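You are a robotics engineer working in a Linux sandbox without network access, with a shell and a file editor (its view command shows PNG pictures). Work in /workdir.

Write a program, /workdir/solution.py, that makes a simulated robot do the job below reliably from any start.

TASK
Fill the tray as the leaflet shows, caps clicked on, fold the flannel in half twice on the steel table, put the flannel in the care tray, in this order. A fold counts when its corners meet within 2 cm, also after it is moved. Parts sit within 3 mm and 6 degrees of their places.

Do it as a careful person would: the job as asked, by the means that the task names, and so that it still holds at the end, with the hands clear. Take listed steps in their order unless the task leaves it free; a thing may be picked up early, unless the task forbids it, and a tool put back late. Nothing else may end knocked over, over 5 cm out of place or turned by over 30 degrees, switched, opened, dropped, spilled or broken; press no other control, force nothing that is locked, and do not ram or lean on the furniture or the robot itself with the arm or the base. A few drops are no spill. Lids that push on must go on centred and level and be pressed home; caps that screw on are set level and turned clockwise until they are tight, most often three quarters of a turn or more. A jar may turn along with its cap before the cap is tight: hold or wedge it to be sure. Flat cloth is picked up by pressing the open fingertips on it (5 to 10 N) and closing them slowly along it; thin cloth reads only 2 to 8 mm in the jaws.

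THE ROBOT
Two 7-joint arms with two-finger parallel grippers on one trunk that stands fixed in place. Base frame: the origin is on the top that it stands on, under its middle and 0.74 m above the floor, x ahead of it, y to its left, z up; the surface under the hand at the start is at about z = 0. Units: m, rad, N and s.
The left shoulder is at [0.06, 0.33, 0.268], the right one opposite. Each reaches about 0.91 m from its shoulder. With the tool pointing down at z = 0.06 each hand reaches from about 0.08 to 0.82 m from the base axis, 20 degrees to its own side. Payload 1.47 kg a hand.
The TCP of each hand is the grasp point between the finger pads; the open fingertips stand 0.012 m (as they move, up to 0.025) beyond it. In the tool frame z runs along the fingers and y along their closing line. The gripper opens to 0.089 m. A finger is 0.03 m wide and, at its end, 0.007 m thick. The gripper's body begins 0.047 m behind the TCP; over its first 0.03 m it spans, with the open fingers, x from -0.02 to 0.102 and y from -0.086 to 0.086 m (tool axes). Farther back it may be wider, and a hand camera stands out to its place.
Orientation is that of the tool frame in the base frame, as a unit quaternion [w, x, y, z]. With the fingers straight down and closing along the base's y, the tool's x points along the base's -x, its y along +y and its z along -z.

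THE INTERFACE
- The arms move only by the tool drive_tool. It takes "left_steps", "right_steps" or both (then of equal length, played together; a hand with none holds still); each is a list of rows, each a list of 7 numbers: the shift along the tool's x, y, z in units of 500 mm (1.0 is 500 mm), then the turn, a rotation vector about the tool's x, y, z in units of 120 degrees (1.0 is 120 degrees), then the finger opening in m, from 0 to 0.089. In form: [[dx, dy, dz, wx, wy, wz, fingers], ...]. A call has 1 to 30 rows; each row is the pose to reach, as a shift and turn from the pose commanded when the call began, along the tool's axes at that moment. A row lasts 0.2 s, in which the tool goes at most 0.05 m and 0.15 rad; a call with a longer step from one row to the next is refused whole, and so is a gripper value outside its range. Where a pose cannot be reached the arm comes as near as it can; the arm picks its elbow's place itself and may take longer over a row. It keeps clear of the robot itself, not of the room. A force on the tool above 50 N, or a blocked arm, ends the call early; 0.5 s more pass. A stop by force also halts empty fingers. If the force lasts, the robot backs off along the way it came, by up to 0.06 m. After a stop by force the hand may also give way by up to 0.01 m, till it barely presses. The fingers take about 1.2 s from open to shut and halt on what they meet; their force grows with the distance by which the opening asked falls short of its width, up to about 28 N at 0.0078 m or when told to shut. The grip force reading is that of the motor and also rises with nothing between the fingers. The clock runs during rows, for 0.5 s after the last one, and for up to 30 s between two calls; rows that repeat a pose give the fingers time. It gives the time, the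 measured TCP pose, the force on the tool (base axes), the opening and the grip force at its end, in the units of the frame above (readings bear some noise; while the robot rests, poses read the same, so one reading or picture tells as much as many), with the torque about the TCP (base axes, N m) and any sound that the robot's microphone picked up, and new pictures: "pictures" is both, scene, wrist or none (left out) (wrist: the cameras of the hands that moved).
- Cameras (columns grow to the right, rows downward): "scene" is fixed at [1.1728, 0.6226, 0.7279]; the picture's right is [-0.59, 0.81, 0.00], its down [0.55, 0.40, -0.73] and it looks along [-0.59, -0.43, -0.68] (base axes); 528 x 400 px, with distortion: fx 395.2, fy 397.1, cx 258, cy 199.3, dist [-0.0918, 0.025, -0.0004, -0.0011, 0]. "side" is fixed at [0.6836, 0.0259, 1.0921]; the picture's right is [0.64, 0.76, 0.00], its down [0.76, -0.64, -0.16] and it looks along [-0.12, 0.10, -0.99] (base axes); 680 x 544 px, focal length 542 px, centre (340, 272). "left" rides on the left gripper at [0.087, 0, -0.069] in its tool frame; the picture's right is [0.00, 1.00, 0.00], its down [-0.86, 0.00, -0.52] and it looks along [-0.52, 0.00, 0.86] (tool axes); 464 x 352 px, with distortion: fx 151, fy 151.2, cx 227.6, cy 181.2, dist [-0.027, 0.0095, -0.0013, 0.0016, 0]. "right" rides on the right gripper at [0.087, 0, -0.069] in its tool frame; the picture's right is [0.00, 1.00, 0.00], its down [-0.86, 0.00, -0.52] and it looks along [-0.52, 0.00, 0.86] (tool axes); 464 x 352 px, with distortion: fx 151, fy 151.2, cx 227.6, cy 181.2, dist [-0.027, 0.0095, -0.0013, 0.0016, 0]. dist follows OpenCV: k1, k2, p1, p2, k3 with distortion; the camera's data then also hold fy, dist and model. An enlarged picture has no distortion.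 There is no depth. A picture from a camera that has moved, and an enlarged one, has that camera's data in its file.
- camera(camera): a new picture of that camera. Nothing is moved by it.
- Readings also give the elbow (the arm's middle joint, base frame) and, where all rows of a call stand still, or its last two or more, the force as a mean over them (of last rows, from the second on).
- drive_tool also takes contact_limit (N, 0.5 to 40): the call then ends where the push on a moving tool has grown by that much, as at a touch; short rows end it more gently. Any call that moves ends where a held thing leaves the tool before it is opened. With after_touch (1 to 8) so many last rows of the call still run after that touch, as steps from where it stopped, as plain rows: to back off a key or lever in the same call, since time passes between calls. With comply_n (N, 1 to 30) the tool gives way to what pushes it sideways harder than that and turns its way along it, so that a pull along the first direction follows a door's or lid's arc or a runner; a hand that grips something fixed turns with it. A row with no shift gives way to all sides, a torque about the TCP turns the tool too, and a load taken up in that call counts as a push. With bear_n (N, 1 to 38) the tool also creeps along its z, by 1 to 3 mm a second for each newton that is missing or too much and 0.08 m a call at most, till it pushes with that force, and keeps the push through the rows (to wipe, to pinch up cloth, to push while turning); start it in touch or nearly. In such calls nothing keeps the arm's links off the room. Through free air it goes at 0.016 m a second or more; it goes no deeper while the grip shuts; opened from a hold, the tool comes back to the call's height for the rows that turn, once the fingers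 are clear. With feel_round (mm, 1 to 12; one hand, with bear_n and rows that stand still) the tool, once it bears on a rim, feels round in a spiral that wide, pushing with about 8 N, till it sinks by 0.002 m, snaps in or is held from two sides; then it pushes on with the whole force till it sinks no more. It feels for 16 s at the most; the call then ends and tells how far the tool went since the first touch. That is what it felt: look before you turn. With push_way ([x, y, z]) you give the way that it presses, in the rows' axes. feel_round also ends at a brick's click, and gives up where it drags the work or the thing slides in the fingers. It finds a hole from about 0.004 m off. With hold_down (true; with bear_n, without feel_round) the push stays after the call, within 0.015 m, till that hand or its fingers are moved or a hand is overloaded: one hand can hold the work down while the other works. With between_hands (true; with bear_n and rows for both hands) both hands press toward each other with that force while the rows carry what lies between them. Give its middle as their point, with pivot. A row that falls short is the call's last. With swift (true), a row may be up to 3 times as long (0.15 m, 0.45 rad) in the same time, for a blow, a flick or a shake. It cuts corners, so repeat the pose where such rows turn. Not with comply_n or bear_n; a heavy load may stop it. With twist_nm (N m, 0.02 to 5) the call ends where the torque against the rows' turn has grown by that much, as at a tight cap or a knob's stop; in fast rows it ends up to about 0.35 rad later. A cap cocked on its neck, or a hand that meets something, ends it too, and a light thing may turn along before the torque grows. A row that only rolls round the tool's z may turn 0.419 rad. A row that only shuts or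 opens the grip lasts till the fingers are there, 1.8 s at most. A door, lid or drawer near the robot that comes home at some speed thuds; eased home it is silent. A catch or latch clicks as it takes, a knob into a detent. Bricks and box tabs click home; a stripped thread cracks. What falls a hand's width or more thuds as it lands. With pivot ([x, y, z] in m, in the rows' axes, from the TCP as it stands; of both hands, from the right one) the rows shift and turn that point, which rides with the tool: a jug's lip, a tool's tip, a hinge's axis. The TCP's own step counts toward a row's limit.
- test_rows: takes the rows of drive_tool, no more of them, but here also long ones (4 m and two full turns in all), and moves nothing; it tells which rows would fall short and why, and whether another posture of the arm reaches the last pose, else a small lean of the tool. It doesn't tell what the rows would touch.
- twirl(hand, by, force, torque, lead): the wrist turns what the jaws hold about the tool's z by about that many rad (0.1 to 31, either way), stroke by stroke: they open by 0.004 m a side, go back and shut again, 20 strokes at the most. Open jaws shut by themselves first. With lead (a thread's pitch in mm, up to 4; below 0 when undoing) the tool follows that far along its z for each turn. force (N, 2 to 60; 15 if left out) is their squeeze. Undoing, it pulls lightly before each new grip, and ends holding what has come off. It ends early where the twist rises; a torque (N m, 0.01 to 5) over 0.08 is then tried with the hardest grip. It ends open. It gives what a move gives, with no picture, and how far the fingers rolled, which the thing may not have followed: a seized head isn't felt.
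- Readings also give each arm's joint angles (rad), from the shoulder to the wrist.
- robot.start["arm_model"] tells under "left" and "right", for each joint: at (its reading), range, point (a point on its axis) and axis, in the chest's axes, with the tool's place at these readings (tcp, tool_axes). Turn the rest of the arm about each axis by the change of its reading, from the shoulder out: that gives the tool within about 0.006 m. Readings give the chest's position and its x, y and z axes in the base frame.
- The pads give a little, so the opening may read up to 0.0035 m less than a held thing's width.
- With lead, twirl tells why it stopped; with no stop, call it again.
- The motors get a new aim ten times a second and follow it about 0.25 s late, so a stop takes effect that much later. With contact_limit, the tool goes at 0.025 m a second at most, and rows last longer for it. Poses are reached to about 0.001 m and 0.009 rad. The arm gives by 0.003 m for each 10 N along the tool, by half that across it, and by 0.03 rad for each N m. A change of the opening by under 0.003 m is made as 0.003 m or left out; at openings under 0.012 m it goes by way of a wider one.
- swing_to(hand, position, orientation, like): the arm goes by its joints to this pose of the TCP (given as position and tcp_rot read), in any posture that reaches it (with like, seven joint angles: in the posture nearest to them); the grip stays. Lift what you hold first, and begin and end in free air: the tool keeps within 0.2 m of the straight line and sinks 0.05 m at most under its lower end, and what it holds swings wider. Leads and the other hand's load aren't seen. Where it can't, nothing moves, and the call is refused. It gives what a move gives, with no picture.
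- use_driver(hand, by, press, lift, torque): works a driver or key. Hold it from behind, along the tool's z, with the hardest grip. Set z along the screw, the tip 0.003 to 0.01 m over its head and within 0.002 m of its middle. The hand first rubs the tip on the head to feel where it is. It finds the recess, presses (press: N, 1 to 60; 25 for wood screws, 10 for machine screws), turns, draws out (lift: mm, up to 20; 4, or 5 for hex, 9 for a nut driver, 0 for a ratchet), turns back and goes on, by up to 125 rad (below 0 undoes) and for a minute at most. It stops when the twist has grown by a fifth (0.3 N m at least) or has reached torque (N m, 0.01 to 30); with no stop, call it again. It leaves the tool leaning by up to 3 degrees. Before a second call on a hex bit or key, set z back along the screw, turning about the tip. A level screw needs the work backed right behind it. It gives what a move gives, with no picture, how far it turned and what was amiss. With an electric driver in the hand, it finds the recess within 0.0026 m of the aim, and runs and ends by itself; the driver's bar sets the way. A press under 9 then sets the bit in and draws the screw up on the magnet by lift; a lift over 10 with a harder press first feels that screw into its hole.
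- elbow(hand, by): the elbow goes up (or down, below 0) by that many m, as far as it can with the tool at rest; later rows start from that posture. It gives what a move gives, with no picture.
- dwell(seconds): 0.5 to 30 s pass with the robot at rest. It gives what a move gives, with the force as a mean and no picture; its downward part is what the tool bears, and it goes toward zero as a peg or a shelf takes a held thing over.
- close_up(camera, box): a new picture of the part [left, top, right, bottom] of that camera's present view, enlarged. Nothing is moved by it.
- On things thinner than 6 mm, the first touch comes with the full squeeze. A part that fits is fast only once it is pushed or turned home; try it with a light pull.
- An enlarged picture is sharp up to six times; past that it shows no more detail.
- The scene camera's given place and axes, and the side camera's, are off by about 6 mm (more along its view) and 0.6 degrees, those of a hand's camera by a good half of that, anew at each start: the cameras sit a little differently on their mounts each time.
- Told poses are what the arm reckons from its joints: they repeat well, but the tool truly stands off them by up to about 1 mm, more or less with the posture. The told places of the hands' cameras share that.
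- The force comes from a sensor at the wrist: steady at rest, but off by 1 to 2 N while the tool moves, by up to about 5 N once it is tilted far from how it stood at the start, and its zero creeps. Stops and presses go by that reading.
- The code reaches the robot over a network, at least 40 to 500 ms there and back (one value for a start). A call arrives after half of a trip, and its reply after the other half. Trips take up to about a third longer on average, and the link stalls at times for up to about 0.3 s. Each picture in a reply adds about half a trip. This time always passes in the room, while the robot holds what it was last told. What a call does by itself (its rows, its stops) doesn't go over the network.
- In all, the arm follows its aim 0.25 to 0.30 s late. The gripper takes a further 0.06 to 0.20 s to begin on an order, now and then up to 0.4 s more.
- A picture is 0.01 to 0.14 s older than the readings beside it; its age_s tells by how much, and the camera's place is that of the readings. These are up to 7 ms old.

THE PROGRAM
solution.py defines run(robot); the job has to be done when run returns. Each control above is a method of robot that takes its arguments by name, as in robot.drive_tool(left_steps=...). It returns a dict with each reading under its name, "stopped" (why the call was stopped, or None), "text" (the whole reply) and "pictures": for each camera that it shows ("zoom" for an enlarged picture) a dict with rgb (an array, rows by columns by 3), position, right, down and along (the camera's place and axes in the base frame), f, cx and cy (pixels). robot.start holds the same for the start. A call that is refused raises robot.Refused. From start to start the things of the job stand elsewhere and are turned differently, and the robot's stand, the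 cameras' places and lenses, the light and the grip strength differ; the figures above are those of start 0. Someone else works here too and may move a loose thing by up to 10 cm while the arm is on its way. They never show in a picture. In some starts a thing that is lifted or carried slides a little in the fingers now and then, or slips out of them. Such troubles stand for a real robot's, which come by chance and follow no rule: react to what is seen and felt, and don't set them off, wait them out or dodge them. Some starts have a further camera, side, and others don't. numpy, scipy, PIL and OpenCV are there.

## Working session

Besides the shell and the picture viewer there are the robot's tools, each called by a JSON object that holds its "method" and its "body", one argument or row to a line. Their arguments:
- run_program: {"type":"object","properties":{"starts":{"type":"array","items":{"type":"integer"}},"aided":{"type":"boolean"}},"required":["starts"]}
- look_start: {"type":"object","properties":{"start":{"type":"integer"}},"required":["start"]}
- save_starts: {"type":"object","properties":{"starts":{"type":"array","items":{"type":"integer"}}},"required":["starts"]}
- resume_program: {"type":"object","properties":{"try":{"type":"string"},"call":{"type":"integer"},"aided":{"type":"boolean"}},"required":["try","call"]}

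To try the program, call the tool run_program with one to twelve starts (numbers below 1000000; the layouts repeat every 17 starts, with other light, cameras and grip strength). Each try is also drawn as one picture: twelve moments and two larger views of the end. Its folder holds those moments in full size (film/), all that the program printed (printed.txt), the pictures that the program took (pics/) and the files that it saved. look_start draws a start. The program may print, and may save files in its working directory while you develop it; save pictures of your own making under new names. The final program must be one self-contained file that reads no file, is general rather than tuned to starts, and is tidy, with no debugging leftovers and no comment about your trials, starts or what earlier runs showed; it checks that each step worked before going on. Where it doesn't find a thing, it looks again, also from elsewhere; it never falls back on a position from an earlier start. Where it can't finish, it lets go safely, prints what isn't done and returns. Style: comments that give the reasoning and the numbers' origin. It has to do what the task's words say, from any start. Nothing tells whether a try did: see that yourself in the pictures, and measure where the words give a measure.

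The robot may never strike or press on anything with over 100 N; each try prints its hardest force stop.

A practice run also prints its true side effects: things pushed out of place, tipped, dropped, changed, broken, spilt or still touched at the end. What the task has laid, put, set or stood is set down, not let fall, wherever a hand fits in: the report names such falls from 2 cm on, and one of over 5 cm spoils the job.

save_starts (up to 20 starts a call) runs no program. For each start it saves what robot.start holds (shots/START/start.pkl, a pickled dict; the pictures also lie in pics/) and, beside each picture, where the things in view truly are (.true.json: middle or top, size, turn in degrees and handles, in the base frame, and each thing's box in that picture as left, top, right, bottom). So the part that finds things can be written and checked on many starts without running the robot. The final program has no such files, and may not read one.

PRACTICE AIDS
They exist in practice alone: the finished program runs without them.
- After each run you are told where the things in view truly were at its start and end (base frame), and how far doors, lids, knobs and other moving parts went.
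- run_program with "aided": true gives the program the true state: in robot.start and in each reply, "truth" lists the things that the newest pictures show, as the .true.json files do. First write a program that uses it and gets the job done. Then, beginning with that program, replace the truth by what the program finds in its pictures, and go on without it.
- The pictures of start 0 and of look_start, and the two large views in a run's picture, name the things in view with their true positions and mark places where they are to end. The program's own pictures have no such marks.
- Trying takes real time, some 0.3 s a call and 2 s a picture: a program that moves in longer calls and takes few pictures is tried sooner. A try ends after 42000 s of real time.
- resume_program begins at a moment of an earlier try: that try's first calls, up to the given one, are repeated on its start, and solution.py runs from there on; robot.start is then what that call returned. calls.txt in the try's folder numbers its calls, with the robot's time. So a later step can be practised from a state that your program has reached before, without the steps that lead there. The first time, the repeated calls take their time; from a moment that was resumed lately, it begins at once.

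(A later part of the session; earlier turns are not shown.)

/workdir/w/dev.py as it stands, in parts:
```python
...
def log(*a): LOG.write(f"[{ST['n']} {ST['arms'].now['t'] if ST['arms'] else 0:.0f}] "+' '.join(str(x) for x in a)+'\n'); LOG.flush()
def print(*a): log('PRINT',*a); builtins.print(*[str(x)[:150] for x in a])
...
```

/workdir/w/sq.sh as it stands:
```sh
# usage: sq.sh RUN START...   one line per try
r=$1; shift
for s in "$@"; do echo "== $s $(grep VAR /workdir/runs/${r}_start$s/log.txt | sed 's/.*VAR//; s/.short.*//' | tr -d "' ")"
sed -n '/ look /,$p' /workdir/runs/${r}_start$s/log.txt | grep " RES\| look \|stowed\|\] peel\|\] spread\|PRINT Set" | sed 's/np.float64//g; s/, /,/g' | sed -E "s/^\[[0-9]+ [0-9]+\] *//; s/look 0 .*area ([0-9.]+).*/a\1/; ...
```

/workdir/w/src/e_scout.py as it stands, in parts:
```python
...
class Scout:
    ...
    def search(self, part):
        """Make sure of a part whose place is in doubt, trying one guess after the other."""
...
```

{"method": "run_program", "body": {
  "starts": [681,682,683,684,685,687,688,690,691,693,694,696],
  "aided": true
}}

```text
start 681: the program ran to its end; ended at 648 s after 321 calls; force stops 0; side effects: none; picture: runs/019_start681/film.png
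truly, at the start (base frame, m): antiseptic spray bottle middle [0.781, 0.289, 0.042], turned 151.0 degrees; mouth drops bottle middle [0.684, 0.411, 0.036], turned -120.0 degrees; wound gel jar middle [0.746, 0.341, 0.026], turned 117.0 degrees; wound powder shaker middle [0.662, 0.643, 0.033], turned -53.0 degrees; swab tube middle [0.639, 0.468, 0.038], turned 72.0 degrees; orange cap middle [0.399, -0.066, 0.013], turned -65.0 degrees; blue cap middle [0.396, 0.066, 0.012], turned 29.0 degrees; white cap middle [0.475, 0.062, 0.008], turned 84.0 degrees; yellow cap middle [0.574, 0.066, 0.009], turned -115.0 degrees; red cap middle [0.61, 0.138, 0.01], turned -94.0 degrees; flannel middle [0.28, -0.085, 0.019], its own corners [[0.206, -0.148, 0.003], [0.281, -0.054, 0.003], [0.328, 0.054, 0.021], [0.343, -0.192, 0.003]], 35% lying open; steel table top [0.322, 0.244, 0.0], turned 45.0 degrees; care tray inside top [0.534, 0.291, 0.004], turned -142.0 degrees; leaflet middle [0.321, 0.545, 0.133], turned 45.0 degrees; care tray middle [0.517, 0.313, 0.017], turned -142.0 degrees
truly, at the end (base frame, m): antiseptic spray bottle middle [0.526, 0.456, 0.054], turned -154.0 degrees; mouth drops bottle middle [0.489, 0.428, 0.048], turned -99.0 degrees; wound gel jar middle [0.45, 0.398, 0.038], turned 161.0 degrees; wound powder shaker middle [0.41, 0.366, 0.045], turned -44.0 degrees; swab tube middle [0.374, 0.339, 0.05], turned -180.0 degrees; orange cap middle [0.526, 0.456, 0.091], turned -55.0 degrees; blue cap middle [0.489, 0.428, 0.08], turned 100.0 degrees; white cap middle [0.45, 0.398, 0.064], turned 132.0 degrees; yellow cap middle [0.41, 0.366, 0.077], turned -74.0 degrees; red cap middle [0.374, 0.339, 0.086], turned -52.0 degrees; flannel middle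 [0.546, 0.296, 0.018], its own corners [[0.533, 0.197, 0.015], [0.525, 0.201, 0.023], [0.541, 0.209, 0.035], [0.523, 0.201, 0.007]], 26% lying open; steel table top [0.322, 0.244, 0.0], turned 45.0 degrees; care tray inside top [0.534, 0.291, 0.004], turned -142.0 degrees; care tray middle [0.517, 0.313, 0.017], turned -142.0 degrees; leaflet middle [0.321, 0.545, 0.133], turned 45.0 degrees
Setback with the blue cap: it is not as it was seen
Done: the tray is filled and the folded flannel lies in it.

start 682: the program ran to its end; ended at 663 s after 383 calls; force stops 0; side effects: none; picture: runs/019_start682/film.png
truly, at the start (base frame, m): antiseptic spray bottle middle [0.715, 0.514, 0.042], turned 46.0 degrees; mouth drops bottle middle [0.543, 0.5, 0.036], turned 46.0 degrees; wound gel jar middle [0.57, 0.446, 0.026], turned 104.0 degrees; wound powder shaker middle [0.834, 0.405, 0.033], turned 36.0 degrees; swab tube middle [0.625, 0.37, 0.038], turned 36.0 degrees; orange cap middle [0.676, 0.386, 0.013], turned 70.0 degrees; blue cap middle [0.726, 0.344, 0.012], turned -106.0 degrees; white cap middle [0.639, 0.123, 0.008], turned 57.0 degrees; yellow cap middle [0.578, 0.025, 0.009], turned 6.0 degrees; red cap middle [0.716, 0.232, 0.01], turned -109.0 degrees; flannel middle [0.32, -0.075, 0.019], its own corners [[0.244, -0.137, 0.003], [0.302, -0.046, 0.003], [0.379, 0.071, 0.032], [0.381, -0.187, 0.003]], 38% lying open; steel table top [0.322, 0.244, 0.0], turned 45.0 degrees; care tray inside top [0.448, 0.21, 0.004], turned 144.0 degrees; leaflet middle [0.369, 0.562, 0.133], turned 46.0 degrees; care tray middle [0.464, 0.232, 0.017], turned 144.0 degrees
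truly, at the end (base frame, m): antiseptic spray bottle middle [0.604, 0.261, 0.054], turned 22.0 degrees; mouth drops bottle middle [0.567, 0.289, 0.048], turned 46.0 degrees; wound gel jar middle [0.529, 0.319, 0.038], turned 105.0 degrees; wound powder shaker middle [0.488, 0.351, 0.045], turned -2.0 degrees; swab tube middle [0.451, 0.379, 0.05], turned 105.0 degrees; orange cap middle [0.604, 0.261, 0.091], turned 73.0 degrees; blue cap middle [0.567, 0.289, 0.08], turned -133.0 degrees; white cap middle [0.529, 0.319, 0.064], turned 66.0 degrees; yellow cap middle [0.488, 0.351, 0.077], turned 23.0 degrees; red cap middle [0.451, 0.379, 0.086], turned -134.0 degrees; flannel middle [0.452, 0.215, 0.017], its own corners [[0.469, 0.118, 0.012], [0.464, 0.125, 0.007], [0.46, 0.123, 0.027], [0.459, 0.113, 0.018]], 26% lying open; steel table top [0.322, 0.244, 0.0], turned 45.0 degrees; care tray inside top [0.446, 0.211, 0.004], turned 142.0 degrees; care tray middle [0.463, 0.233, 0.017], turned 142.0 degrees; leaflet middle [0.369, 0.562, 0.133], turned 46.0 degrees
Setback with the orange bottle: stopped in row 5 (left hand): the held thing left the tool; the commanded pose is now the measured one
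Done: the tray is filled and the folded flannel lies in it.

start 683: the program ran to its end; ended at 601 s after 320 calls; force stops 0; side effects: none; picture: runs/019_start683/film.png
truly, at the start (base frame, m): antiseptic spray bottle middle [0.777, 0.538, 0.042], turned 136.0 degrees; mouth drops bottle middle [0.68, 0.198, 0.036], turned -47.0 degrees; wound gel jar middle [0.798, 0.446, 0.026], turned 117.0 degrees; wound powder shaker middle [0.591, 0.531, 0.033], turned 11.0 degrees; swab tube middle [0.713, 0.44, 0.038], turned -55.0 degrees; orange cap middle [0.413, 0.036, 0.013], turned -50.0 degrees; blue cap middle [0.492, 0.111, 0.012], turned -95.0 degrees; white cap middle [0.32, 0.167, 0.008], turned -136.0 degrees; yellow cap middle [0.531, 0.018, 0.009], turned -37.0 degrees; red cap middle [0.58, 0.041, 0.01], turned -87.0 degrees; flannel middle [0.258, 0.002, 0.02], its own corners [[0.194, -0.067, 0.003], [0.243, 0.028, 0.003], [0.295, 0.145, 0.003], [0.33, -0.096, 0.003]], 35% lying open; steel table top [0.322, 0.244, 0.0], turned 45.0 degrees; care tray inside top [0.513, 0.336, 0.004], turned 45.0 degrees; leaflet middle [0.297, 0.515, 0.133], turned 57.0 degrees; care tray middle [0.532, 0.316, 0.017], turned 45.0 degrees
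truly, at the end (base frame, m): antiseptic spray bottle middle [0.545, 0.172, 0.054], turned 148.0 degrees; mouth drops bottle middle [0.577, 0.205, 0.048], turned -2.0 degrees; wound gel jar middle [0.612, 0.239, 0.038], turned 127.0 degrees; wound powder shaker middle [0.647, 0.277, 0.045], turned 14.0 degrees; swab tube middle [0.68, 0.309, 0.05], turned -35.0 degrees; orange cap middle [0.545, 0.172, 0.091], turned -23.0 degrees; blue cap middle [0.577, 0.205, 0.08], turned -115.0 degrees; white cap middle [0.612, 0.239, 0.064], turned -139.0 degrees; yellow cap middle [0.647, 0.277, 0.077], turned -33.0 degrees; red cap middle [0.68, 0.309, 0.086], turned -98.0 degrees; flannel middle [0.508, 0.326, 0.018], its own corners [[0.503, 0.422, 0.012], [0.516, 0.424, 0.012], [0.509, 0.421, 0.028], [0.501, 0.416, 0.007]], 24% lying open; steel table top [0.322, 0.244, 0.0], turned 45.0 degrees; care tray inside top [0.514, 0.335, 0.004], turned 45.0 degrees; care tray middle [0.533, 0.315, 0.017], turned 45.0 degrees; leaflet middle [0.297, 0.515, 0.133], turned 57.0 degrees
Setback with the blue bottle: it is not as it was seen
Done: the tray is filled and the folded flannel lies in it.

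start 684: the program ran to its end; ended at 419 s after 279 calls; force stops 0; side effects: none; picture: runs/019_start684/film.png
truly, at the start (base frame, m): antiseptic spray bottle middle [0.654, 0.381, 0.042], turned -170.0 degrees; mouth drops bottle middle [0.612, 0.446, 0.036], turned 174.0 degrees; wound gel jar middle [0.701, 0.441, 0.026], turned -107.0 degrees; wound powder shaker middle [0.617, 0.532, 0.033], turned 58.0 degrees; swab tube middle [0.578, 0.479, 0.038], turned -44.0 degrees; orange cap middle [0.796, 0.34, 0.013], turned -163.0 degrees; blue cap middle [0.714, 0.309, 0.012], turned -176.0 degrees; white cap middle [0.485, 0.049, 0.008], turned 106.0 degrees; yellow cap middle [0.423, -0.033, 0.009], turned -14.0 degrees; red cap middle [0.72, 0.103, 0.01], turned 123.0 degrees; flannel middle [0.285, -0.106, 0.022], its own corners [[0.239, -0.182, 0.003], [0.277, -0.087, 0.002], [0.265, 0.036, 0.011], [0.352, -0.206, 0.016]], 24% lying open; steel table top [0.322, 0.173, 0.0], turned 45.0 degrees; care tray inside top [0.513, 0.265, 0.004], turned 45.0 degrees; leaflet middle [0.365, 0.489, 0.133], turned 47.0 degrees; care tray middle [0.532, 0.246, 0.017], turned 45.0 degrees
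truly, at the end (base frame, m): antiseptic spray bottle middle [0.543, 0.103, 0.054], turned -170.0 degrees; mouth drops bottle middle [0.576, 0.135, 0.048], turned -88.0 degrees; wound gel jar middle [0.61, 0.17, 0.038], turned -100.0 degrees; wound powder shaker middle [0.647, 0.206, 0.045], turned 61.0 degrees; swab tube middle [0.679, 0.239, 0.05], turned -23.0 degrees; orange cap middle [0.882, 0.305, 0.013], turned -154.0 degrees; blue cap middle [0.576, 0.135, 0.08], turned -159.0 degrees; white cap middle [0.61, 0.17, 0.064], turned 99.0 degrees; yellow cap middle [0.647, 0.206, 0.077], turned -21.0 degrees; red cap middle [0.679, 0.239, 0.086], turned 173.0 degrees; flannel middle [0.285, -0.106, 0.022], its own corners [[0.239, -0.182, 0.003], [0.277, -0.087, 0.002], [0.265, 0.036, 0.011], [0.352, -0.206, 0.016]], 24% lying open; steel table top [0.322, 0.173, 0.0], turned 45.0 degrees; care tray inside top [0.513, 0.265, 0.004], turned 45.0 degrees; care tray middle [0.533, 0.245, 0.017], turned 45.0 degrees; leaflet middle [0.365, 0.489, 0.133], turned 47.0 degrees
Setback with the orange cap: it is not as it was seen
Setback with the orange cap: its place is out of reach
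Setback with the orange cap: its place is out of reach
Setback with the orange cap: its place is out of reach
Setback with the orange cap: its place is out of reach
Stopped: the orange cap could not be placed.  Not done: placing the orange cap, folding and stowing the flannel.

start 685: the program ran to its end; ended at 684 s after 332 calls; force stops 0; side effects: none; picture: runs/019_start685/film.png
truly, at the start (base frame, m): antiseptic spray bottle middle [0.703, 0.221, 0.042], turned -20.0 degrees; mouth drops bottle middle [0.761, 0.439, 0.036], turned 118.0 degrees; wound gel jar middle [0.733, 0.564, 0.026], turned -92.0 degrees; wound powder shaker middle [0.65, 0.479, 0.033], turned -52.0 degrees; swab tube middle [0.777, 0.341, 0.038], turned 111.0 degrees; orange cap middle [0.388, 0.077, 0.013], turned -143.0 degrees; blue cap middle [0.415, -0.09, 0.012], turned -15.0 degrees; white cap middle [0.466, 0.065, 0.008], turned 90.0 degrees; yellow cap middle [0.594, 0.133, 0.009], turned 27.0 degrees; red cap middle [0.539, 0.101, 0.01], turned -61.0 degrees; flannel middle [0.241, 0.012, 0.021], its own corners [[0.2, -0.064, 0.003], [0.23, 0.034, 0.003], [0.219, 0.155, 0.013], [0.316, -0.086, 0.011]], 25% lying open; steel table top [0.322, 0.244, 0.0], turned 45.0 degrees; care tray inside top [0.486, 0.281, 0.004], turned 135.0 degrees; leaflet middle [0.306, 0.561, 0.133], turned 39.0 degrees; care tray middle [0.505, 0.3, 0.017], turned 135.0 degrees
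truly, at the end (base frame, m): antiseptic spray bottle middle [0.65, 0.31, 0.054], turned -33.0 degrees; mouth drops bottle middle [0.618, 0.343, 0.048], turned 110.0 degrees; wound gel jar middle [0.583, 0.377, 0.038], turned -136.0 degrees; wound powder shaker middle [0.547, 0.414, 0.045], turned -81.0 degrees; swab tube middle [0.515, 0.447, 0.05], turned 124.0 degrees; orange cap middle [0.65, 0.31, 0.091], turned -127.0 degrees; blue cap middle [0.618, 0.343, 0.08], turned -4.0 degrees; white cap middle [0.583, 0.377, 0.064], turned 133.0 degrees; yellow cap middle [0.547, 0.414, 0.077], turned 32.0 degrees; red cap middle [0.515, 0.447, 0.086], turned -77.0 degrees; flannel middle [0.495, 0.282, 0.016], its own corners [[0.489, 0.178, 0.018], [0.501, 0.188, 0.034], [0.497, 0.187, 0.007], [0.491, 0.183, 0.012]], 26% lying open; steel table top [0.322, 0.244, 0.0], turned 45.0 degrees; care tray inside top [0.487, 0.281, 0.004], turned 135.0 degrees; care tray middle [0.507, 0.301, 0.017], turned 135.0 degrees; leaflet middle [0.306, 0.561, 0.133], turned 39.0 degrees
Setback with the white bottle: the hand met something
Done: the tray is filled and the folded flannel lies in it.

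start 687: the program ran to its end; ended at 901 s after 425 calls; force stops 0; side effects: none; picture: runs/019_start687/film.png
truly, at the start (base frame, m): antiseptic spray bottle middle [0.727, 0.6, 0.042], turned 98.0 degrees; mouth drops bottle middle [0.706, 0.542, 0.036], turned -98.0 degrees; wound gel jar middle [0.64, 0.591, 0.026], turned -12.0 degrees; wound powder shaker middle [0.687, 0.462, 0.033], turned 59.0 degrees; swab tube middle [0.713, 0.381, 0.038], turned -52.0 degrees; orange cap middle [0.775, 0.337, 0.013], turned 172.0 degrees; blue cap middle [0.768, 0.469, 0.012], turned -34.0 degrees; white cap middle [0.612, 0.123, 0.008], turned 74.0 degrees; yellow cap middle [0.469, 0.099, 0.009], turned 139.0 degrees; red cap middle [0.783, 0.231, 0.01], turned -89.0 degrees; flannel middle [0.291, -0.065, 0.021], its own corners [[0.21, -0.12, 0.003], [0.289, -0.045, 0.003], [0.339, 0.069, 0.003], [0.278, -0.135, 0.019]], 24% lying open; steel table top [0.322, 0.244, 0.0], turned 45.0 degrees; care tray inside top [0.513, 0.336, 0.004], turned 45.0 degrees; leaflet middle [0.327, 0.528, 0.133], turned 34.0 degrees; care tray middle [0.532, 0.316, 0.017], turned 45.0 degrees
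truly, at the end (base frame, m): antiseptic spray bottle middle [0.544, 0.174, 0.054], turned 89.0 degrees; mouth drops bottle middle [0.577, 0.207, 0.048], turned -102.0 degrees; wound gel jar middle [0.611, 0.241, 0.038], turned -7.0 degrees; wound powder shaker middle [0.647, 0.278, 0.045], turned 72.0 degrees; swab tube middle [0.68, 0.31, 0.05], turned -23.0 degrees; orange cap middle [0.544, 0.174, 0.091], turned -166.0 degrees; blue cap middle [0.577, 0.207, 0.08], turned 4.0 degrees; white cap middle [0.611, 0.241, 0.064], turned 116.0 degrees; yellow cap middle [0.647, 0.278, 0.077], turned 153.0 degrees; red cap middle [0.68, 0.31, 0.086], turned -47.0 degrees; flannel middle [0.394, -0.051, 0.007], its own corners [[0.347, -0.206, 0.007], [0.346, -0.194, 0.023], [0.535, -0.006, 0.015], [0.549, 0.0, 0.003]], 50% lying open; steel table top [0.322, 0.244, 0.0], turned 45.0 degrees; care tray inside top [0.514, 0.337, 0.004], turned 45.0 degrees; care tray middle [0.534, 0.317, 0.017], turned 45.0 degrees
Setback with the flannel: stopped in row 9 (left hand): the held thing left the tool; the commanded pose is now the measured one
CRASH ll
    if self.now['t']>CAP: raise RuntimeError('time cap')
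                          ^^^^^^^^^^^^^^^^^^^^^^^^^^^^^^
RuntimeError: time cap

start 688: the program ran to its end; ended at 541 s after 310 calls; force stops 0; side effects: none; picture: runs/019_start688/film.png
truly, at the start (base frame, m): antiseptic spray bottle middle [0.569, 0.536, 0.042], turned -125.0 degrees; mouth drops bottle middle [0.751, 0.321, 0.036], turned 61.0 degrees; wound gel jar middle [0.773, 0.508, 0.026], turned -82.0 degrees; wound powder shaker middle [0.663, 0.479, 0.033], turned -168.0 degrees; swab tube middle [0.697, 0.212, 0.038], turned 7.0 degrees; orange cap middle [0.392, 0.085, 0.013], turned 64.0 degrees; blue cap middle [0.422, -0.138, 0.012], turned 24.0 degrees; white cap middle [0.651, 0.147, 0.008], turned 111.0 degrees; yellow cap middle [0.509, 0.101, 0.009], turned 115.0 degrees; red cap middle [0.332, 0.157, 0.01], turned 21.0 degrees; flannel middle [0.261, -0.042, 0.022], its own corners [[0.215, -0.115, 0.003], [0.252, -0.02, 0.002], [0.241, 0.098, 0.011], [0.328, -0.144, 0.015]], 24% lying open; steel table top [0.322, 0.244, 0.0], turned 45.0 degrees; care tray inside top [0.513, 0.336, 0.004], turned 45.0 degrees; leaflet middle [0.314, 0.529, 0.133], turned 55.0 degrees; care tray middle [0.532, 0.316, 0.017], turned 45.0 degrees
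truly, at the end (base frame, m): antiseptic spray bottle middle [0.545, 0.173, 0.054], turned -96.0 degrees; mouth drops bottle middle [0.578, 0.206, 0.048], turned 99.0 degrees; wound gel jar middle [0.61, 0.24, 0.038], turned -62.0 degrees; wound powder shaker middle [0.647, 0.277, 0.045], turned -157.0 degrees; swab tube middle [0.68, 0.309, 0.05], turned 51.0 degrees; orange cap middle [0.545, 0.173, 0.091], turned 118.0 degrees; blue cap middle [0.578, 0.206, 0.08], turned 107.0 degrees; white cap middle [0.61, 0.24, 0.064], turned 149.0 degrees; yellow cap middle [0.647, 0.277, 0.077], turned 92.0 degrees; red cap middle [0.68, 0.309, 0.087], turned 11.0 degrees; flannel middle [0.504, 0.329, 0.018], its own corners [[0.501, 0.42, 0.012], [0.509, 0.428, 0.014], [0.513, 0.43, 0.019], [0.5, 0.423, 0.007]], 25% lying open; steel table top [0.322, 0.244, 0.0], turned 45.0 degrees; care tray inside top [0.515, 0.336, 0.004], turned 45.0 degrees; care tray middle [0.535, 0.316, 0.017], turned 45.0 degrees; leaflet middle [0.314, 0.529, 0.133], turned 55.0 degrees
Done: the tray is filled and the folded flannel lies in it.

start 690: the program ran to its end; ended at 593 s after 317 calls; force stops 0; side effects: none; picture: runs/019_start690/film.png
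truly, at the start (base frame, m): antiseptic spray bottle middle [0.627, 0.553, 0.042], turned -117.0 degrees; mouth drops bottle middle [0.703, 0.628, 0.036], turned 8.0 degrees; wound gel jar middle [0.652, 0.217, 0.026], turned -147.0 degrees; wound powder shaker middle [0.561, 0.575, 0.033], turned -147.0 degrees; swab tube middle [0.788, 0.435, 0.038], turned 132.0 degrees; orange cap middle [0.721, 0.3, 0.013], turned -31.0 degrees; blue cap middle [0.363, 0.027, 0.012], turned 54.0 degrees; white cap middle [0.41, -0.034, 0.008], turned 51.0 degrees; yellow cap middle [0.463, 0.021, 0.009], turned 76.0 degrees; red cap middle [0.356, 0.192, 0.01], turned -134.0 degrees; flannel middle [0.229, 0.049, 0.018], its own corners [[0.197, -0.051, 0.003], [0.202, 0.075, 0.003], [0.197, 0.201, 0.003], [0.34, -0.006, 0.003]], 36% lying open; steel table top [0.286, 0.279, 0.0], turned 45.0 degrees; care tray inside top [0.477, 0.371, 0.004], turned 45.0 degrees; leaflet middle [0.306, 0.585, 0.133], turned 37.0 degrees; care tray middle [0.497, 0.352, 0.017], turned 45.0 degrees
truly, at the end (base frame, m): antiseptic spray bottle middle [0.511, 0.207, 0.054], turned -115.0 degrees; mouth drops bottle middle [0.542, 0.241, 0.048], turned 22.0 degrees; wound gel jar middle [0.576, 0.275, 0.038], turned -123.0 degrees; wound powder shaker middle [0.612, 0.312, 0.045], turned -130.0 degrees; swab tube middle [0.645, 0.345, 0.05], turned 170.0 degrees; orange cap middle [0.511, 0.207, 0.091], turned -10.0 degrees; blue cap middle [0.542, 0.241, 0.08], turned 89.0 degrees; white cap middle [0.576, 0.275, 0.064], turned 117.0 degrees; yellow cap middle [0.612, 0.312, 0.077], turned 151.0 degrees; red cap middle [0.645, 0.345, 0.086], turned -109.0 degrees; flannel middle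 [0.466, 0.363, 0.018], its own corners [[0.469, 0.462, 0.013], [0.474, 0.459, 0.022], [0.461, 0.45, 0.029], [0.481, 0.456, 0.009]], 25% lying open; steel table top [0.286, 0.279, 0.0], turned 45.0 degrees; care tray inside top [0.479, 0.37, 0.004], turned 46.0 degrees; care tray middle [0.499, 0.351, 0.017], turned 46.0 degrees; leaflet middle [0.306, 0.585, 0.133], turned 37.0 degrees
Setback with the yellow cap: it is not as it was seen
Done: the tray is filled and the folded flannel lies in it.

start 691: the program ran to its end; ended at 625 s after 387 calls; force stops 0; side effects: ck drops cap on the floor; picture: runs/019_start691/film.png
truly, at the start (base frame, m): antiseptic spray bottle middle [0.652, 0.479, 0.042], turned 147.0 degrees; mouth drops bottle middle [0.752, 0.251, 0.036], turned 138.0 degrees; wound gel jar middle [0.694, 0.434, 0.026], turned -96.0 degrees; wound powder shaker middle [0.752, 0.53, 0.033], turned -78.0 degrees; swab tube middle [0.637, 0.137, 0.038], turned -159.0 degrees; orange cap middle [0.794, 0.36, 0.013], turned -122.0 degrees; blue cap middle [0.852, 0.43, 0.012], turned 37.0 degrees; white cap middle [0.721, 0.182, 0.008], turned -129.0 degrees; yellow cap middle [0.587, 0.098, 0.009], turned -64.0 degrees; red cap middle [0.342, 0.183, 0.01], turned 171.0 degrees; flannel middle [0.257, -0.015, 0.017], its own corners [[0.193, -0.089, 0.003], [0.235, 0.005, 0.003], [0.277, 0.136, 0.021], [0.339, -0.117, 0.003]], 38% lying open; steel table top [0.322, 0.244, 0.0], turned 45.0 degrees; care tray inside top [0.513, 0.336, 0.004], turned 45.0 degrees; leaflet middle [0.297, 0.518, 0.133], turned 58.0 degrees; care tray middle [0.532, 0.316, 0.017], turned 45.0 degrees
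truly, at the end (base frame, m): antiseptic spray bottle middle [0.544, 0.175, 0.054], turned 151.0 degrees; mouth drops bottle middle [0.577, 0.207, 0.048], turned 178.0 degrees; wound gel jar middle [0.611, 0.24, 0.038], turned -86.0 degrees; wound powder shaker middle [0.649, 0.276, 0.045], turned -76.0 degrees; swab tube middle [0.683, 0.308, 0.05], turned -106.0 degrees; orange cap middle [0.544, 0.175, 0.091], turned -103.0 degrees; blue cap middle [1.736, -0.468, -0.727], turned 69.0 degrees; white cap middle [0.611, 0.24, 0.064], turned -101.0 degrees; yellow cap middle [0.649, 0.276, 0.077], turned -15.0 degrees; red cap middle [0.683, 0.308, 0.086], turned -157.0 degrees; flannel middle [0.257, -0.015, 0.017], its own corners [[0.193, -0.089, 0.003], [0.235, 0.005, 0.003], [0.277, 0.136, 0.021], [0.339, -0.117, 0.003]], 38% lying open; steel table top [0.322, 0.244, 0.0], turned 45.0 degrees; care tray inside top [0.518, 0.338, 0.004], turned 44.0 degrees; leaflet middle [0.297, 0.518, 0.133], turned 58.0 degrees; care tray middle [0.537, 0.319, 0.017], turned 44.0 degrees
Setback with the blue cap: stopped in row 14 (left hand): the held thing left the tool; the commanded pose is now the measured one
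Setback with the blue cap: it is not to be seen
Setback with the blue cap: it is not to be seen
Setback with the blue cap: it is not to be seen
Setback with the blue cap: it is not to be seen
Stopped: the blue cap could not be placed.  Not done: placing the blue cap, folding and stowing the flannel.

start 693: the program ran to its end; ended at 537 s after 298 calls; force stops 0; side effects: none; picture: runs/019_start693/film.png
truly, at the start (base frame, m): antiseptic spray bottle middle [0.696, 0.526, 0.042], turned -22.0 degrees; mouth drops bottle middle [0.724, 0.464, 0.036], turned -36.0 degrees; wound gel jar middle [0.632, 0.393, 0.026], turned -178.0 degrees; wound powder shaker middle [0.739, 0.391, 0.033], turned 151.0 degrees; swab tube middle [0.708, 0.253, 0.038], turned -38.0 degrees; orange cap middle [0.664, 0.046, 0.013], turned 23.0 degrees; blue cap middle [0.749, 0.139, 0.012], turned -164.0 degrees; white cap middle [0.397, -0.198, 0.008], turned 26.0 degrees; yellow cap middle [0.451, -0.066, 0.009], turned 31.0 degrees; red cap middle [0.696, 0.081, 0.01], turned 135.0 degrees; flannel middle [0.253, -0.083, 0.017], its own corners [[0.167, -0.14, 0.003], [0.24, -0.061, 0.003], [0.328, 0.062, 0.003], [0.31, -0.202, 0.003]], 38% lying open; steel table top [0.322, 0.173, 0.0], turned 45.0 degrees; care tray inside top [0.517, 0.181, 0.004], turned -142.0 degrees; leaflet middle [0.376, 0.456, 0.133], turned 45.0 degrees; care tray middle [0.501, 0.203, 0.017], turned -142.0 degrees
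truly, at the end (base frame, m): antiseptic spray bottle middle [0.511, 0.346, 0.054], turned -27.0 degrees; mouth drops bottle middle [0.475, 0.319, 0.048], turned 105.0 degrees; wound gel jar middle [0.436, 0.289, 0.038], turned 167.0 degrees; wound powder shaker middle [0.395, 0.258, 0.045], turned 12.0 degrees; swab tube middle [0.358, 0.23, 0.05], turned 24.0 degrees; orange cap middle [0.511, 0.346, 0.091], turned 60.0 degrees; blue cap middle [0.475, 0.319, 0.08], turned -122.0 degrees; white cap middle [0.436, 0.289, 0.064], turned 91.0 degrees; yellow cap middle [0.395, 0.258, 0.077], turned 96.0 degrees; red cap middle [0.358, 0.23, 0.086], turned 143.0 degrees; flannel middle [0.53, 0.183, 0.017], its own corners [[0.519, 0.084, 0.013], [0.512, 0.086, 0.018], [0.523, 0.093, 0.026], [0.514, 0.083, 0.007]], 26% lying open; steel table top [0.322, 0.173, 0.0], turned 45.0 degrees; care tray inside top [0.519, 0.181, 0.004], turned -143.0 degrees; care tray middle [0.502, 0.203, 0.017], turned -143.0 degrees; leaflet middle [0.376, 0.456, 0.133], turned 45.0 degrees
Done: the tray is filled and the folded flannel lies in it.

start 694: the program ran to its end; ended at 901 s after 387 calls; force stops 0; side effects: none; picture: runs/019_start694/film.png
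truly, at the start (base frame, m): antiseptic spray bottle middle [0.763, 0.232, 0.042], turned -142.0 degrees; mouth drops bottle middle [0.751, 0.402, 0.036], turned -169.0 degrees; wound gel jar middle [0.733, 0.114, 0.026], turned 37.0 degrees; wound powder shaker middle [0.619, 0.419, 0.033], turned 72.0 degrees; swab tube middle [0.747, 0.283, 0.038], turned -162.0 degrees; orange cap middle [0.487, -0.034, 0.013], turned -100.0 degrees; blue cap middle [0.667, 0.07, 0.012], turned 34.0 degrees; white cap middle [0.347, 0.105, 0.008], turned 14.0 degrees; yellow cap middle [0.609, 0.009, 0.009], turned -143.0 degrees; red cap middle [0.524, 0.003, 0.01], turned -152.0 degrees; flannel middle [0.238, -0.061, 0.022], its own corners [[0.196, -0.137, 0.003], [0.226, -0.039, 0.003], [0.211, 0.078, 0.012], [0.309, -0.162, 0.016]], 24% lying open; steel table top [0.322, 0.173, 0.0], turned 45.0 degrees; care tray inside top [0.513, 0.265, 0.004], turned 45.0 degrees; leaflet middle [0.333, 0.478, 0.133], turned 37.0 degrees; care tray middle [0.532, 0.246, 0.017], turned 45.0 degrees
truly, at the end (base frame, m): antiseptic spray bottle middle [0.544, 0.102, 0.054], turned -130.0 degrees; mouth drops bottle middle [0.576, 0.135, 0.048], turned -137.0 degrees; wound gel jar middle [0.609, 0.169, 0.038], turned 83.0 degrees; wound powder shaker middle [0.647, 0.205, 0.045], turned 90.0 degrees; swab tube middle [0.68, 0.238, 0.05], turned -143.0 degrees; orange cap middle [0.544, 0.102, 0.091], turned -41.0 degrees; blue cap middle [0.576, 0.135, 0.08], turned 86.0 degrees; white cap middle [0.609, 0.169, 0.064], turned 70.0 degrees; yellow cap middle [0.647, 0.205, 0.077], turned -90.0 degrees; red cap middle [0.68, 0.238, 0.086], turned -176.0 degrees; flannel middle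 [0.364, -0.033, 0.013], its own corners [[0.281, 0.065, 0.003], [0.458, -0.037, 0.014], [0.447, -0.028, 0.012], [0.281, 0.003, 0.008]], 40% lying open; steel table top [0.322, 0.173, 0.0], turned 45.0 degrees; care tray inside top [0.514, 0.265, 0.004], turned 45.0 degrees; care tray middle [0.534, 0.245, 0.017], turned 45.0 degrees; leaflet middle [0.333, 0.478, 0.133], turned 37.0 degrees
Setback with the yellow bottle: it is not as it was seen
Setback with the flannel: stopped in row 15 (left hand): the held thing left the tool; the commanded pose is now the measured one
CRASH ll
    if self.now['t']>CAP: raise RuntimeError('time cap')
                          ^^^^^^^^^^^^^^^^^^^^^^^^^^^^^^
RuntimeError: time cap

start 696: the program ran to its end; ended at 542 s after 308 calls; force stops 0; side effects: none; picture: runs/019_start696/film.png
truly, at the start (base frame, m): antiseptic spray bottle middle [0.721, 0.366, 0.042], turned -121.0 degrees; mouth drops bottle middle [0.773, 0.294, 0.036], turned -117.0 degrees; wound gel jar middle [0.685, 0.143, 0.026], turned 144.0 degrees; wound powder shaker middle [0.64, 0.511, 0.033], turned 120.0 degrees; swab tube middle [0.69, 0.576, 0.038], turned -86.0 degrees; orange cap middle [0.747, 0.204, 0.013], turned 143.0 degrees; blue cap middle [0.423, 0.01, 0.012], turned 85.0 degrees; white cap middle [0.537, 0.044, 0.008], turned 65.0 degrees; yellow cap middle [0.421, 0.079, 0.009], turned -43.0 degrees; red cap middle [0.465, 0.141, 0.01], turned 43.0 degrees; flannel middle [0.265, 0.037, 0.021], its own corners [[0.212, -0.037, 0.003], [0.254, 0.058, 0.003], [0.26, 0.18, 0.004], [0.274, -0.032, 0.011]], 24% lying open; steel table top [0.322, 0.244, 0.0], turned 45.0 degrees; care tray inside top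 [0.513, 0.336, 0.004], turned 45.0 degrees; leaflet middle [0.325, 0.533, 0.133], turned 56.0 degrees; care tray middle [0.532, 0.316, 0.017], turned 45.0 degrees
truly, at the end (base frame, m): antiseptic spray bottle middle [0.543, 0.173, 0.054], turned -75.0 degrees; mouth drops bottle middle [0.576, 0.206, 0.048], turned -79.0 degrees; wound gel jar middle [0.609, 0.24, 0.038], turned 175.0 degrees; wound powder shaker middle [0.647, 0.277, 0.045], turned 124.0 degrees; swab tube middle [0.679, 0.309, 0.05], turned -74.0 degrees; orange cap middle [0.543, 0.173, 0.091], turned -179.0 degrees; blue cap middle [0.576, 0.206, 0.08], turned 158.0 degrees; white cap middle [0.609, 0.24, 0.064], turned 112.0 degrees; yellow cap middle [0.647, 0.277, 0.077], turned 19.0 degrees; red cap middle [0.679, 0.309, 0.086], turned 46.0 degrees; flannel middle [0.503, 0.337, 0.016], its own corners [[0.518, 0.433, 0.021], [0.507, 0.426, 0.034], [0.498, 0.435, 0.007], [0.509, 0.436, 0.014]], 27% lying open; steel table top [0.322, 0.244, 0.0], turned 45.0 degrees; care tray inside top [0.513, 0.336, 0.004], turned 45.0 degrees; care tray middle [0.533, 0.317, 0.017], turned 45.0 degrees; leaflet middle [0.325, 0.533, 0.133], turned 56.0 degrees
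Done: the tray is filled and the folded flannel lies in it.
```

```bash
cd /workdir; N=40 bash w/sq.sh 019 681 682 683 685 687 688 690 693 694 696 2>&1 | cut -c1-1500
```

```text
== 681 
a0.35|spread|a0.99|F1 [[11,-1,14],[-1,1,19]] u93|l1[290,145,302,149]|F2 [[-1,4,7],[4,-4,11],[-9,-4,26]] max 13 u75|l2[149,152,146,148] m18|stow [[-5,9,8],[-2,1,16],[-19,5,28]] max 20 u510|l2[153,155,150,151] m22|
== 682 
a0.38|spread|a0.99|F1 [[12,5,8],[-6,6,19]] u23|l1[287,147,304,152]|peel|a0.52|spread|a0.99|F1 [[18,5,4],[-4,4,10]] u20|l1[290,145,302,148]|F2 [[-4,4,5],[8,1,14],[2,-6,19]] max 13 u17|l2[148,150,149,148] m13|stow [[3,8,5],[13,3,11],[4,-2,20]] max 13 u414|l2[155,152,148,155] m14|
== 683 
a0.34|spread|a0.99|F1 [[15,5,9],[-6,3,15]] u94|l1[289,145,302,150]|F2 [[-7,6,4],[1,1,10],[-3,-4,21]] max 11 u81|l2[142,153,145,151] m13|stow [[6,3,5],[16,-5,5],[9,-2,21]] max 17 u648|l2[146,148,154,163] m14|
== 685 
a0.25|spread|a0.97|spread|a1.00|F1 [[19,9,10],[-5,-2,14]] u100|l1[292,147,303,146]|F2 [[-4,1,6],[1,2,12],[-11,1,26]] max 11 u69|l2[150,151,148,150] m17|stow [[7,-1,5],[12,1,11],[-4,2,27]] max 16 u484|l2[160,154,149,154] m20|
== 687 
a0.24|spread|a0.94|spread|a0.95|spread|a0.47|spread|a0.87|spread|a0.50|peel|!slipl9|a0.39|peel|a0.36|spread|a0.45|spread|a0.99|F1 [[14,-6,12],[-8,-9,16]] u96|l1[290,150,301,147]|
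== 688 
a0.23|spread|a0.98|F1 [[21,1,10],[-9,-4,12]] u89|l1[291,148,297,145]|F2 [[-9,-1,5],[3,-3,7],[6,-2,13]] max 16 u71|l2[147,155,150,150] m13|stow [[-1,-3,5],[10,-3,7],[14,-4,12]] max 16 u653|l2[150,148,153,164] m14|
== 690 
a0.36|spread|a0.98|F1 [[9,3,7],[-6,10,11]] u92|l1[289,144,304,153]|F2 [[-6,11,6],[-6,9,13],[-20,8,20]] max 22 u59|l2[148,151,149,148] m21|stow [[-4,13,4],[-3,7,13],[-18,10,20]] max 21 u662|l2[152,153,152,153] m21|
== 693 
a0.37|spread|a0.99|F1 [[16,1,7],[-1,-3,18]] u33|l1[291,147,302,146]|F2 [[-3,0,6],[3,-6,11],[-8,-6,20]] max 11 u14|l2[147,151,147,149] m18|stow [[-5,2,6],[0,-4,11],[-13,-2,19]] max 13 u419|l2[151,151,148,156] m20|
== 694 
a0.23|spread|a0.98|F1 [[18,4,4],[-13,6,14]] u95|l1[290,145,303,151]|peel|a0.41|spread|a0.58|spread|a0.71|spread|a0.42|spread|!slipl15|a0.40|spread|
== 696 
a0.24|spread|a0.89|spread|a0.99|F1 [[15,5,14],[-2,-2,10]] u98|l1[293,147,302,145]|F2 [[-1,-1,9],[4,-4,16],[-8,-1,28]] max 13 u69|l2[155,151,146,151] m17|stow [[9,-7,7],[13,-15,14],[0,-13,27]] max 20 u660|l2[143,159,162,153] m19|
```

```bash
cd /workdir; cat > w/f2.py <<'E'
import re,glob,sys,numpy as np
for f in sorted(glob.glob(f'/workdir/runs/{sys.argv[1]}*/log.txt')):
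    L=open(f).read().splitlines(); 
    for i,l in enumerate(L):
        if l.endswith('] second_fold'):
            out=[]; c=[]
            for m in L[i+1:i+16]:
                if ' corner ' in m: c.append(re.sub(r'.*-> ','',m).replace(' ','') if len(c)!=1 else re.sub(r'.* corner ','',m).replace(' ',''))
                if ' lay ' in m: t=eval(re.search(r"\((.*)\)",m).group(1))
                if ' RES ' in m:
                    s=np.array(eval(re.search(r'STACK (\[\[.*\]\])',m).group(1))); b=np.array(eval(m.split('base')[1]))
                    print(f.split('start')[1][:4],*c[1:],'w',t[0],'tcp',t[1][:2],'c2',b[:2],'c3-c2',s[2,:2],'tcp-c3',(t[1]-b)[:2]+s[2,:2]); break
E
python3 w/f2.py 019; grep -h "look 1" runs/019_start694/log.txt runs/019_start682/log.txt | cut -c1-200
```

```text
681/ [71,33]->[72,37] [71,37] w 0.0077 tcp [122, 111] c2 [75 36] c3-c2 [-9 -4] tcp-c3 [38 71]
682/ [19,18]->[17,19] [17,18] w 0.0083 tcp [59, 98] c2 [17 22] c3-c2 [ 2 -6] tcp-c3 [44 70]
683/ [75,36]->[79,35] [80,35] w 0.0103 tcp [130, 109] c2 [81 38] c3-c2 [-3 -4] tcp-c3 [46 67]
685/ [81,44]->[76,44] [72,44] w 0.0083 tcp [131, 116] c2 [69 45] c3-c2 [-11   1] tcp-c3 [51 72]
688/ [72,17]->[74,17] [74,17] w 0.0086 tcp [123, 92] c2 [71 17] c3-c2 [ 6 -2] tcp-c3 [58 73]
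690/ [74,21]->[68,23] [61,24] w 0.0083 tcp [119, 96] c2 [59 35] c3-c2 [-20   8] tcp-c3 [40 69]
693/ [16,33]->[12,32] [12,32] w 0.0088 tcp [62, 108] c2 [14 32] c3-c2 [-8 -6] tcp-c3 [40 70]
696/ [77,39]->[72,36] [67,33] w 0.0087 tcp [123, 109] c2 [69 33] c3-c2 [-8 -1] tcp-c3 [46 75]
[284 565] look 1 True sides [290, 145, 303, 151] at [[98, 10], [387, 30], [383, 174], [81, 160]] blunt [6, 1, 3, 8] area 0.49 mis False STRIP [[18, 4, 4], [-13, 6, 14]] base [95, 15, 4]
[293 487] look 1 True sides [287, 147, 304, 152] at [[25, 31], [311, 35], [319, 182], [14, 183]] blunt [1, 3, 4, 8] area 0.49 mis False STRIP [[12, 5, 8], [-6, 6, 19]] base [23, 39, 3]
[345 600] look 1 True sides [290, 145, 302, 148] at [[23, 19], [309, 64], [290, 207], [-8, 164]] blunt [1, 2, 4, 5] area 0.48 mis False STRIP [[18, 5, 4], [-4, 4, 10]] base [20, 25, 9]
```

```bash
cd /workdir; for s in 687 694; do echo == $s; sed -n '/ look /,$p' runs/019_start$s/log.txt | grep -E "look|tips|above|take|peel|PRINT" | sed -E 's/sides.*area/area/; s/mis False//; s/, /,/g; s/np.float64//g; s/\[.draw_out.\]//' | cut -c1-170; done | head -90
```

```text
== 687
[230 418] look 0 True area 0.24  truth [[62,194,3],[170,190,3],[287,235,3],[99,135,19]] 0.24 0.078
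[230 418]  tips {'right': ([105,90],55),'left': ([287,233],-107)}
[232 421]  above [104,93] 52
[234 424]  above [287,234] -108
[241 444]  take  {'right': (0.0068,[111,105,88],0.2),'left': (0.0028,[282,222,87],-0.1)}
[252 468] look 0 True area 0.94  truth [[54,285,4],[348,320,3],[327,45,3],[109,-8,2]] 0.96 0.022
[252 468]  tips {'right': ([360,33],-218),'left': ([349,321],-128)}
[254 471]  above [359,40] -214
[256 474]  above [349,320] -131
[263 501]  take  {'right': (0.0068,[344,51,84],-0.4),'left': (0.0044,[339,308,88],-0.4)}
[272 523] look 0 True area 0.95  truth [[348,335,3],[381,46,3],[95,62,3],[53,297,3]] 0.96 0.019
[272 523]  tips {'right': ([54,297],-37),'left': ([384,48],-219)}
[274 526]  above [54,297] -34
[276 529]  above [381,46] -225
[284 555]  take  {'right': (0.0044,[64,288,88],-0.4),'left': (0.004,[371,58,85],-0.3)}
[293 576] look 0 True area 0.47  truth [[236,121,3],[396,57,5],[230,6,4],[93,59,3]] 0.48 0.043
[293 576]  tips {'right': ([233,7],88),'left': ([403,63],-206)}
[295 580]  above [231,8] 88
[297 583]  above [398,57] -220
[304 609]  take  {'right': (0.0044,[231,22,86],-0.3),'left': (0.004,[390,72,85],-0.2)}
[313 629] look 0 True area 0.87  truth [[390,294,3],[381,46,3],[96,50,3],[121,338,3]] 0.89 0.026
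[313 629]  tips {'right': ([99,51],49),'left': ([393,312],-139)}
[315 632]  above [99,51] 51
[317 636]  above [386,310] -137
[324 660]  take  {'right': (0.0044,[106,62,87],-0.6),'left': (0.006,[373,302,87],-0.3)}
[333 681] look 0 True area 0.50  truth [[378,62,3],[263,59,3],[75,63,24],[248,215,3]] 0.51 0.038
[333 681] peel
[339 701]  take  {'left': (0.0028,[122,90,87],-0.2)}
[340 704] PRINT Setback with the flannel: stopped in row 9 (left hand): the held thing left the tool; the commanded pose is now the measured one
[348 713] look 0 True area 0.39  truth [[353,85,3],[66,88,3],[-1,121,3],[158,166,5]] 0.4 0.064
[348 713] peel
[354 730]  take  {'left': (0.0104,[98,144,86],-0.3)}
[364 748] look 0 True area 0.36  truth [[325,320,21],[281,104,3],[206,34,4],[280,166,3]] 0.37 0.057
[364 748]  tips {'right': ([186,10],16),'left': ([329,327],-118)}
[366 751]  above [187,12] 20
[368 755]  above [326,323] -117
[377 783]  take  {'right': (0.0084,[200,17,86],-0.4),'left': (0.008,[319,313,86],-0.1)}
[386 805] look 0 True area 0.45  truth [[401,69,19],[233,169,3],[104,80,5],[199,272,3]] 0.47 0.041
[386 805]  tips {'right': ([407,65],-186),'left': ([203,272],-86)}
[388 808]  above [400,69] -185
[390 812]  above [201,272] -83
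[398 837]  take  {'right': (0.0032,[382,73,84],-0.1),'left': (0.0044,[203,259,86],-0.2)}
[407 859] look 0 True area 0.99  truth [[96,45,7],[97,338,3],[394,337,3],[385,43,3]] 1.0 0.009
[414 879]  take ['first_fold'] {'left': (0.006,[353,267,53],0.2),'right': (0.006,[134,265,52],-0.1)}
[422 896] look 1 True area 0.49  STRIP [[14,-6,12],[-8,-9,16]] base [96,36,7]
[426 901] PRINT CRASH ll
    self.take({"left": pinch},{"left": path},9,0.004)
  File "solution.py",line 1744,in take
== 694
[247 469] look 0 True area 0.23  truth [[42,243,3],[132,291,3],[204,384,12],[104,145,16]] 0.24 0.074
[247 469]  tips {'right': ([107,141],83),'left': ([206,380],-101)}
[249 472]  above [105,144] 81
[251 476]  above [204,384] -102
[260 503]  take  {'right': (0.006,[106,160,86],-0.6),'left': (0.004,[201,371,88],0.4)}
[269 526] look 0 True area 0.98  truth [[76,311,3],[375,320,3],[385,30,3],[100,18,4]] 0.99 0.011
[276 547]  take ['first_fold'] {'left': (0.0068,[336,250,52],0.7),'right': (0.0048,[118,240,52],-0.4)}
[284 565] look 1 True area 0.49  STRIP [[18,4,4],[-13,6,14]] base [95,15,4]
[284 565] peel
[290 581]  take  {'left': (0.0076,[338,70,85],0.6)}
[298 598] look 0 True area 0.41  STRIP [[2,-6,7],[69,-28,6]] base [204,253,3]
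[298 598]  tips {'right': ([134,282],-34),'left': ([332,124],-176)}
[300 602]  above [135,282] -32
[302 606]  above [329,128] -170
[310 661]  take  {'right': (0.0036,[146,272,88],-1.0),'left': (0.0048,[315,128,85],0.1)}
[319 682] look 0 True area 0.58  STRIP [[-23,115,2],[148,145,15]] base [240,207,3]
[319 682]  tips {'right': ([88,57],36),'left': ([340,46],87)}
[321 686]  above [92,63] 34
[323 689]  above [340,47] 92
[330 730]  take  {'right': (0.0044,[103,71,87],-0.5),'left': (0.0076,[338,63,86],0.2)}
[339 753] look 0 True area 0.71  truth [[102,31,18],[343,141,5],[423,236,9],[226,226,3]] 0.71 0.043
[339 753]  tips {'right': ([180,249],-43),'left': ([411,55],132)}
[341 756]  above [184,252] -47
[343 760]  above [402,53] 118
[352 805]  take  {'right': (0.0068,[192,241,88],-0.2),'left': (0.0056,[395,68,86],-0.2)}
[361 827] look 0 True area 0.42  STRIP [[-25,89,6],[-47,-18,0]] base [117,97,3]
[361 827]  tips {'right': ([356,29],103),'left': ([313,212],-109)}
[363 830]  above [346,38] 111
[365 833]  above [312,213] -109
[372 864]  take  {'right': (0.0104,[350,49,83],-0.1),'left': (0.0036,[308,197,86],-0.2)}
[373 868] PRINT Setback with the flannel: stopped in row 15 (left hand): the held thing left the tool; the commanded pose is now the measured one
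[382 890] look 0 True area 0.40  STRIP [[-1,14,2],[-44,-44,-5]] base [201,281,8]
[382 890]  tips {'right': ([348,137],-184),'left': ([208,335],-91)}
[384 893]  above [344,143] -182
[386 896]  above [206,332] -89
[388 901] PRINT CRASH ll
```

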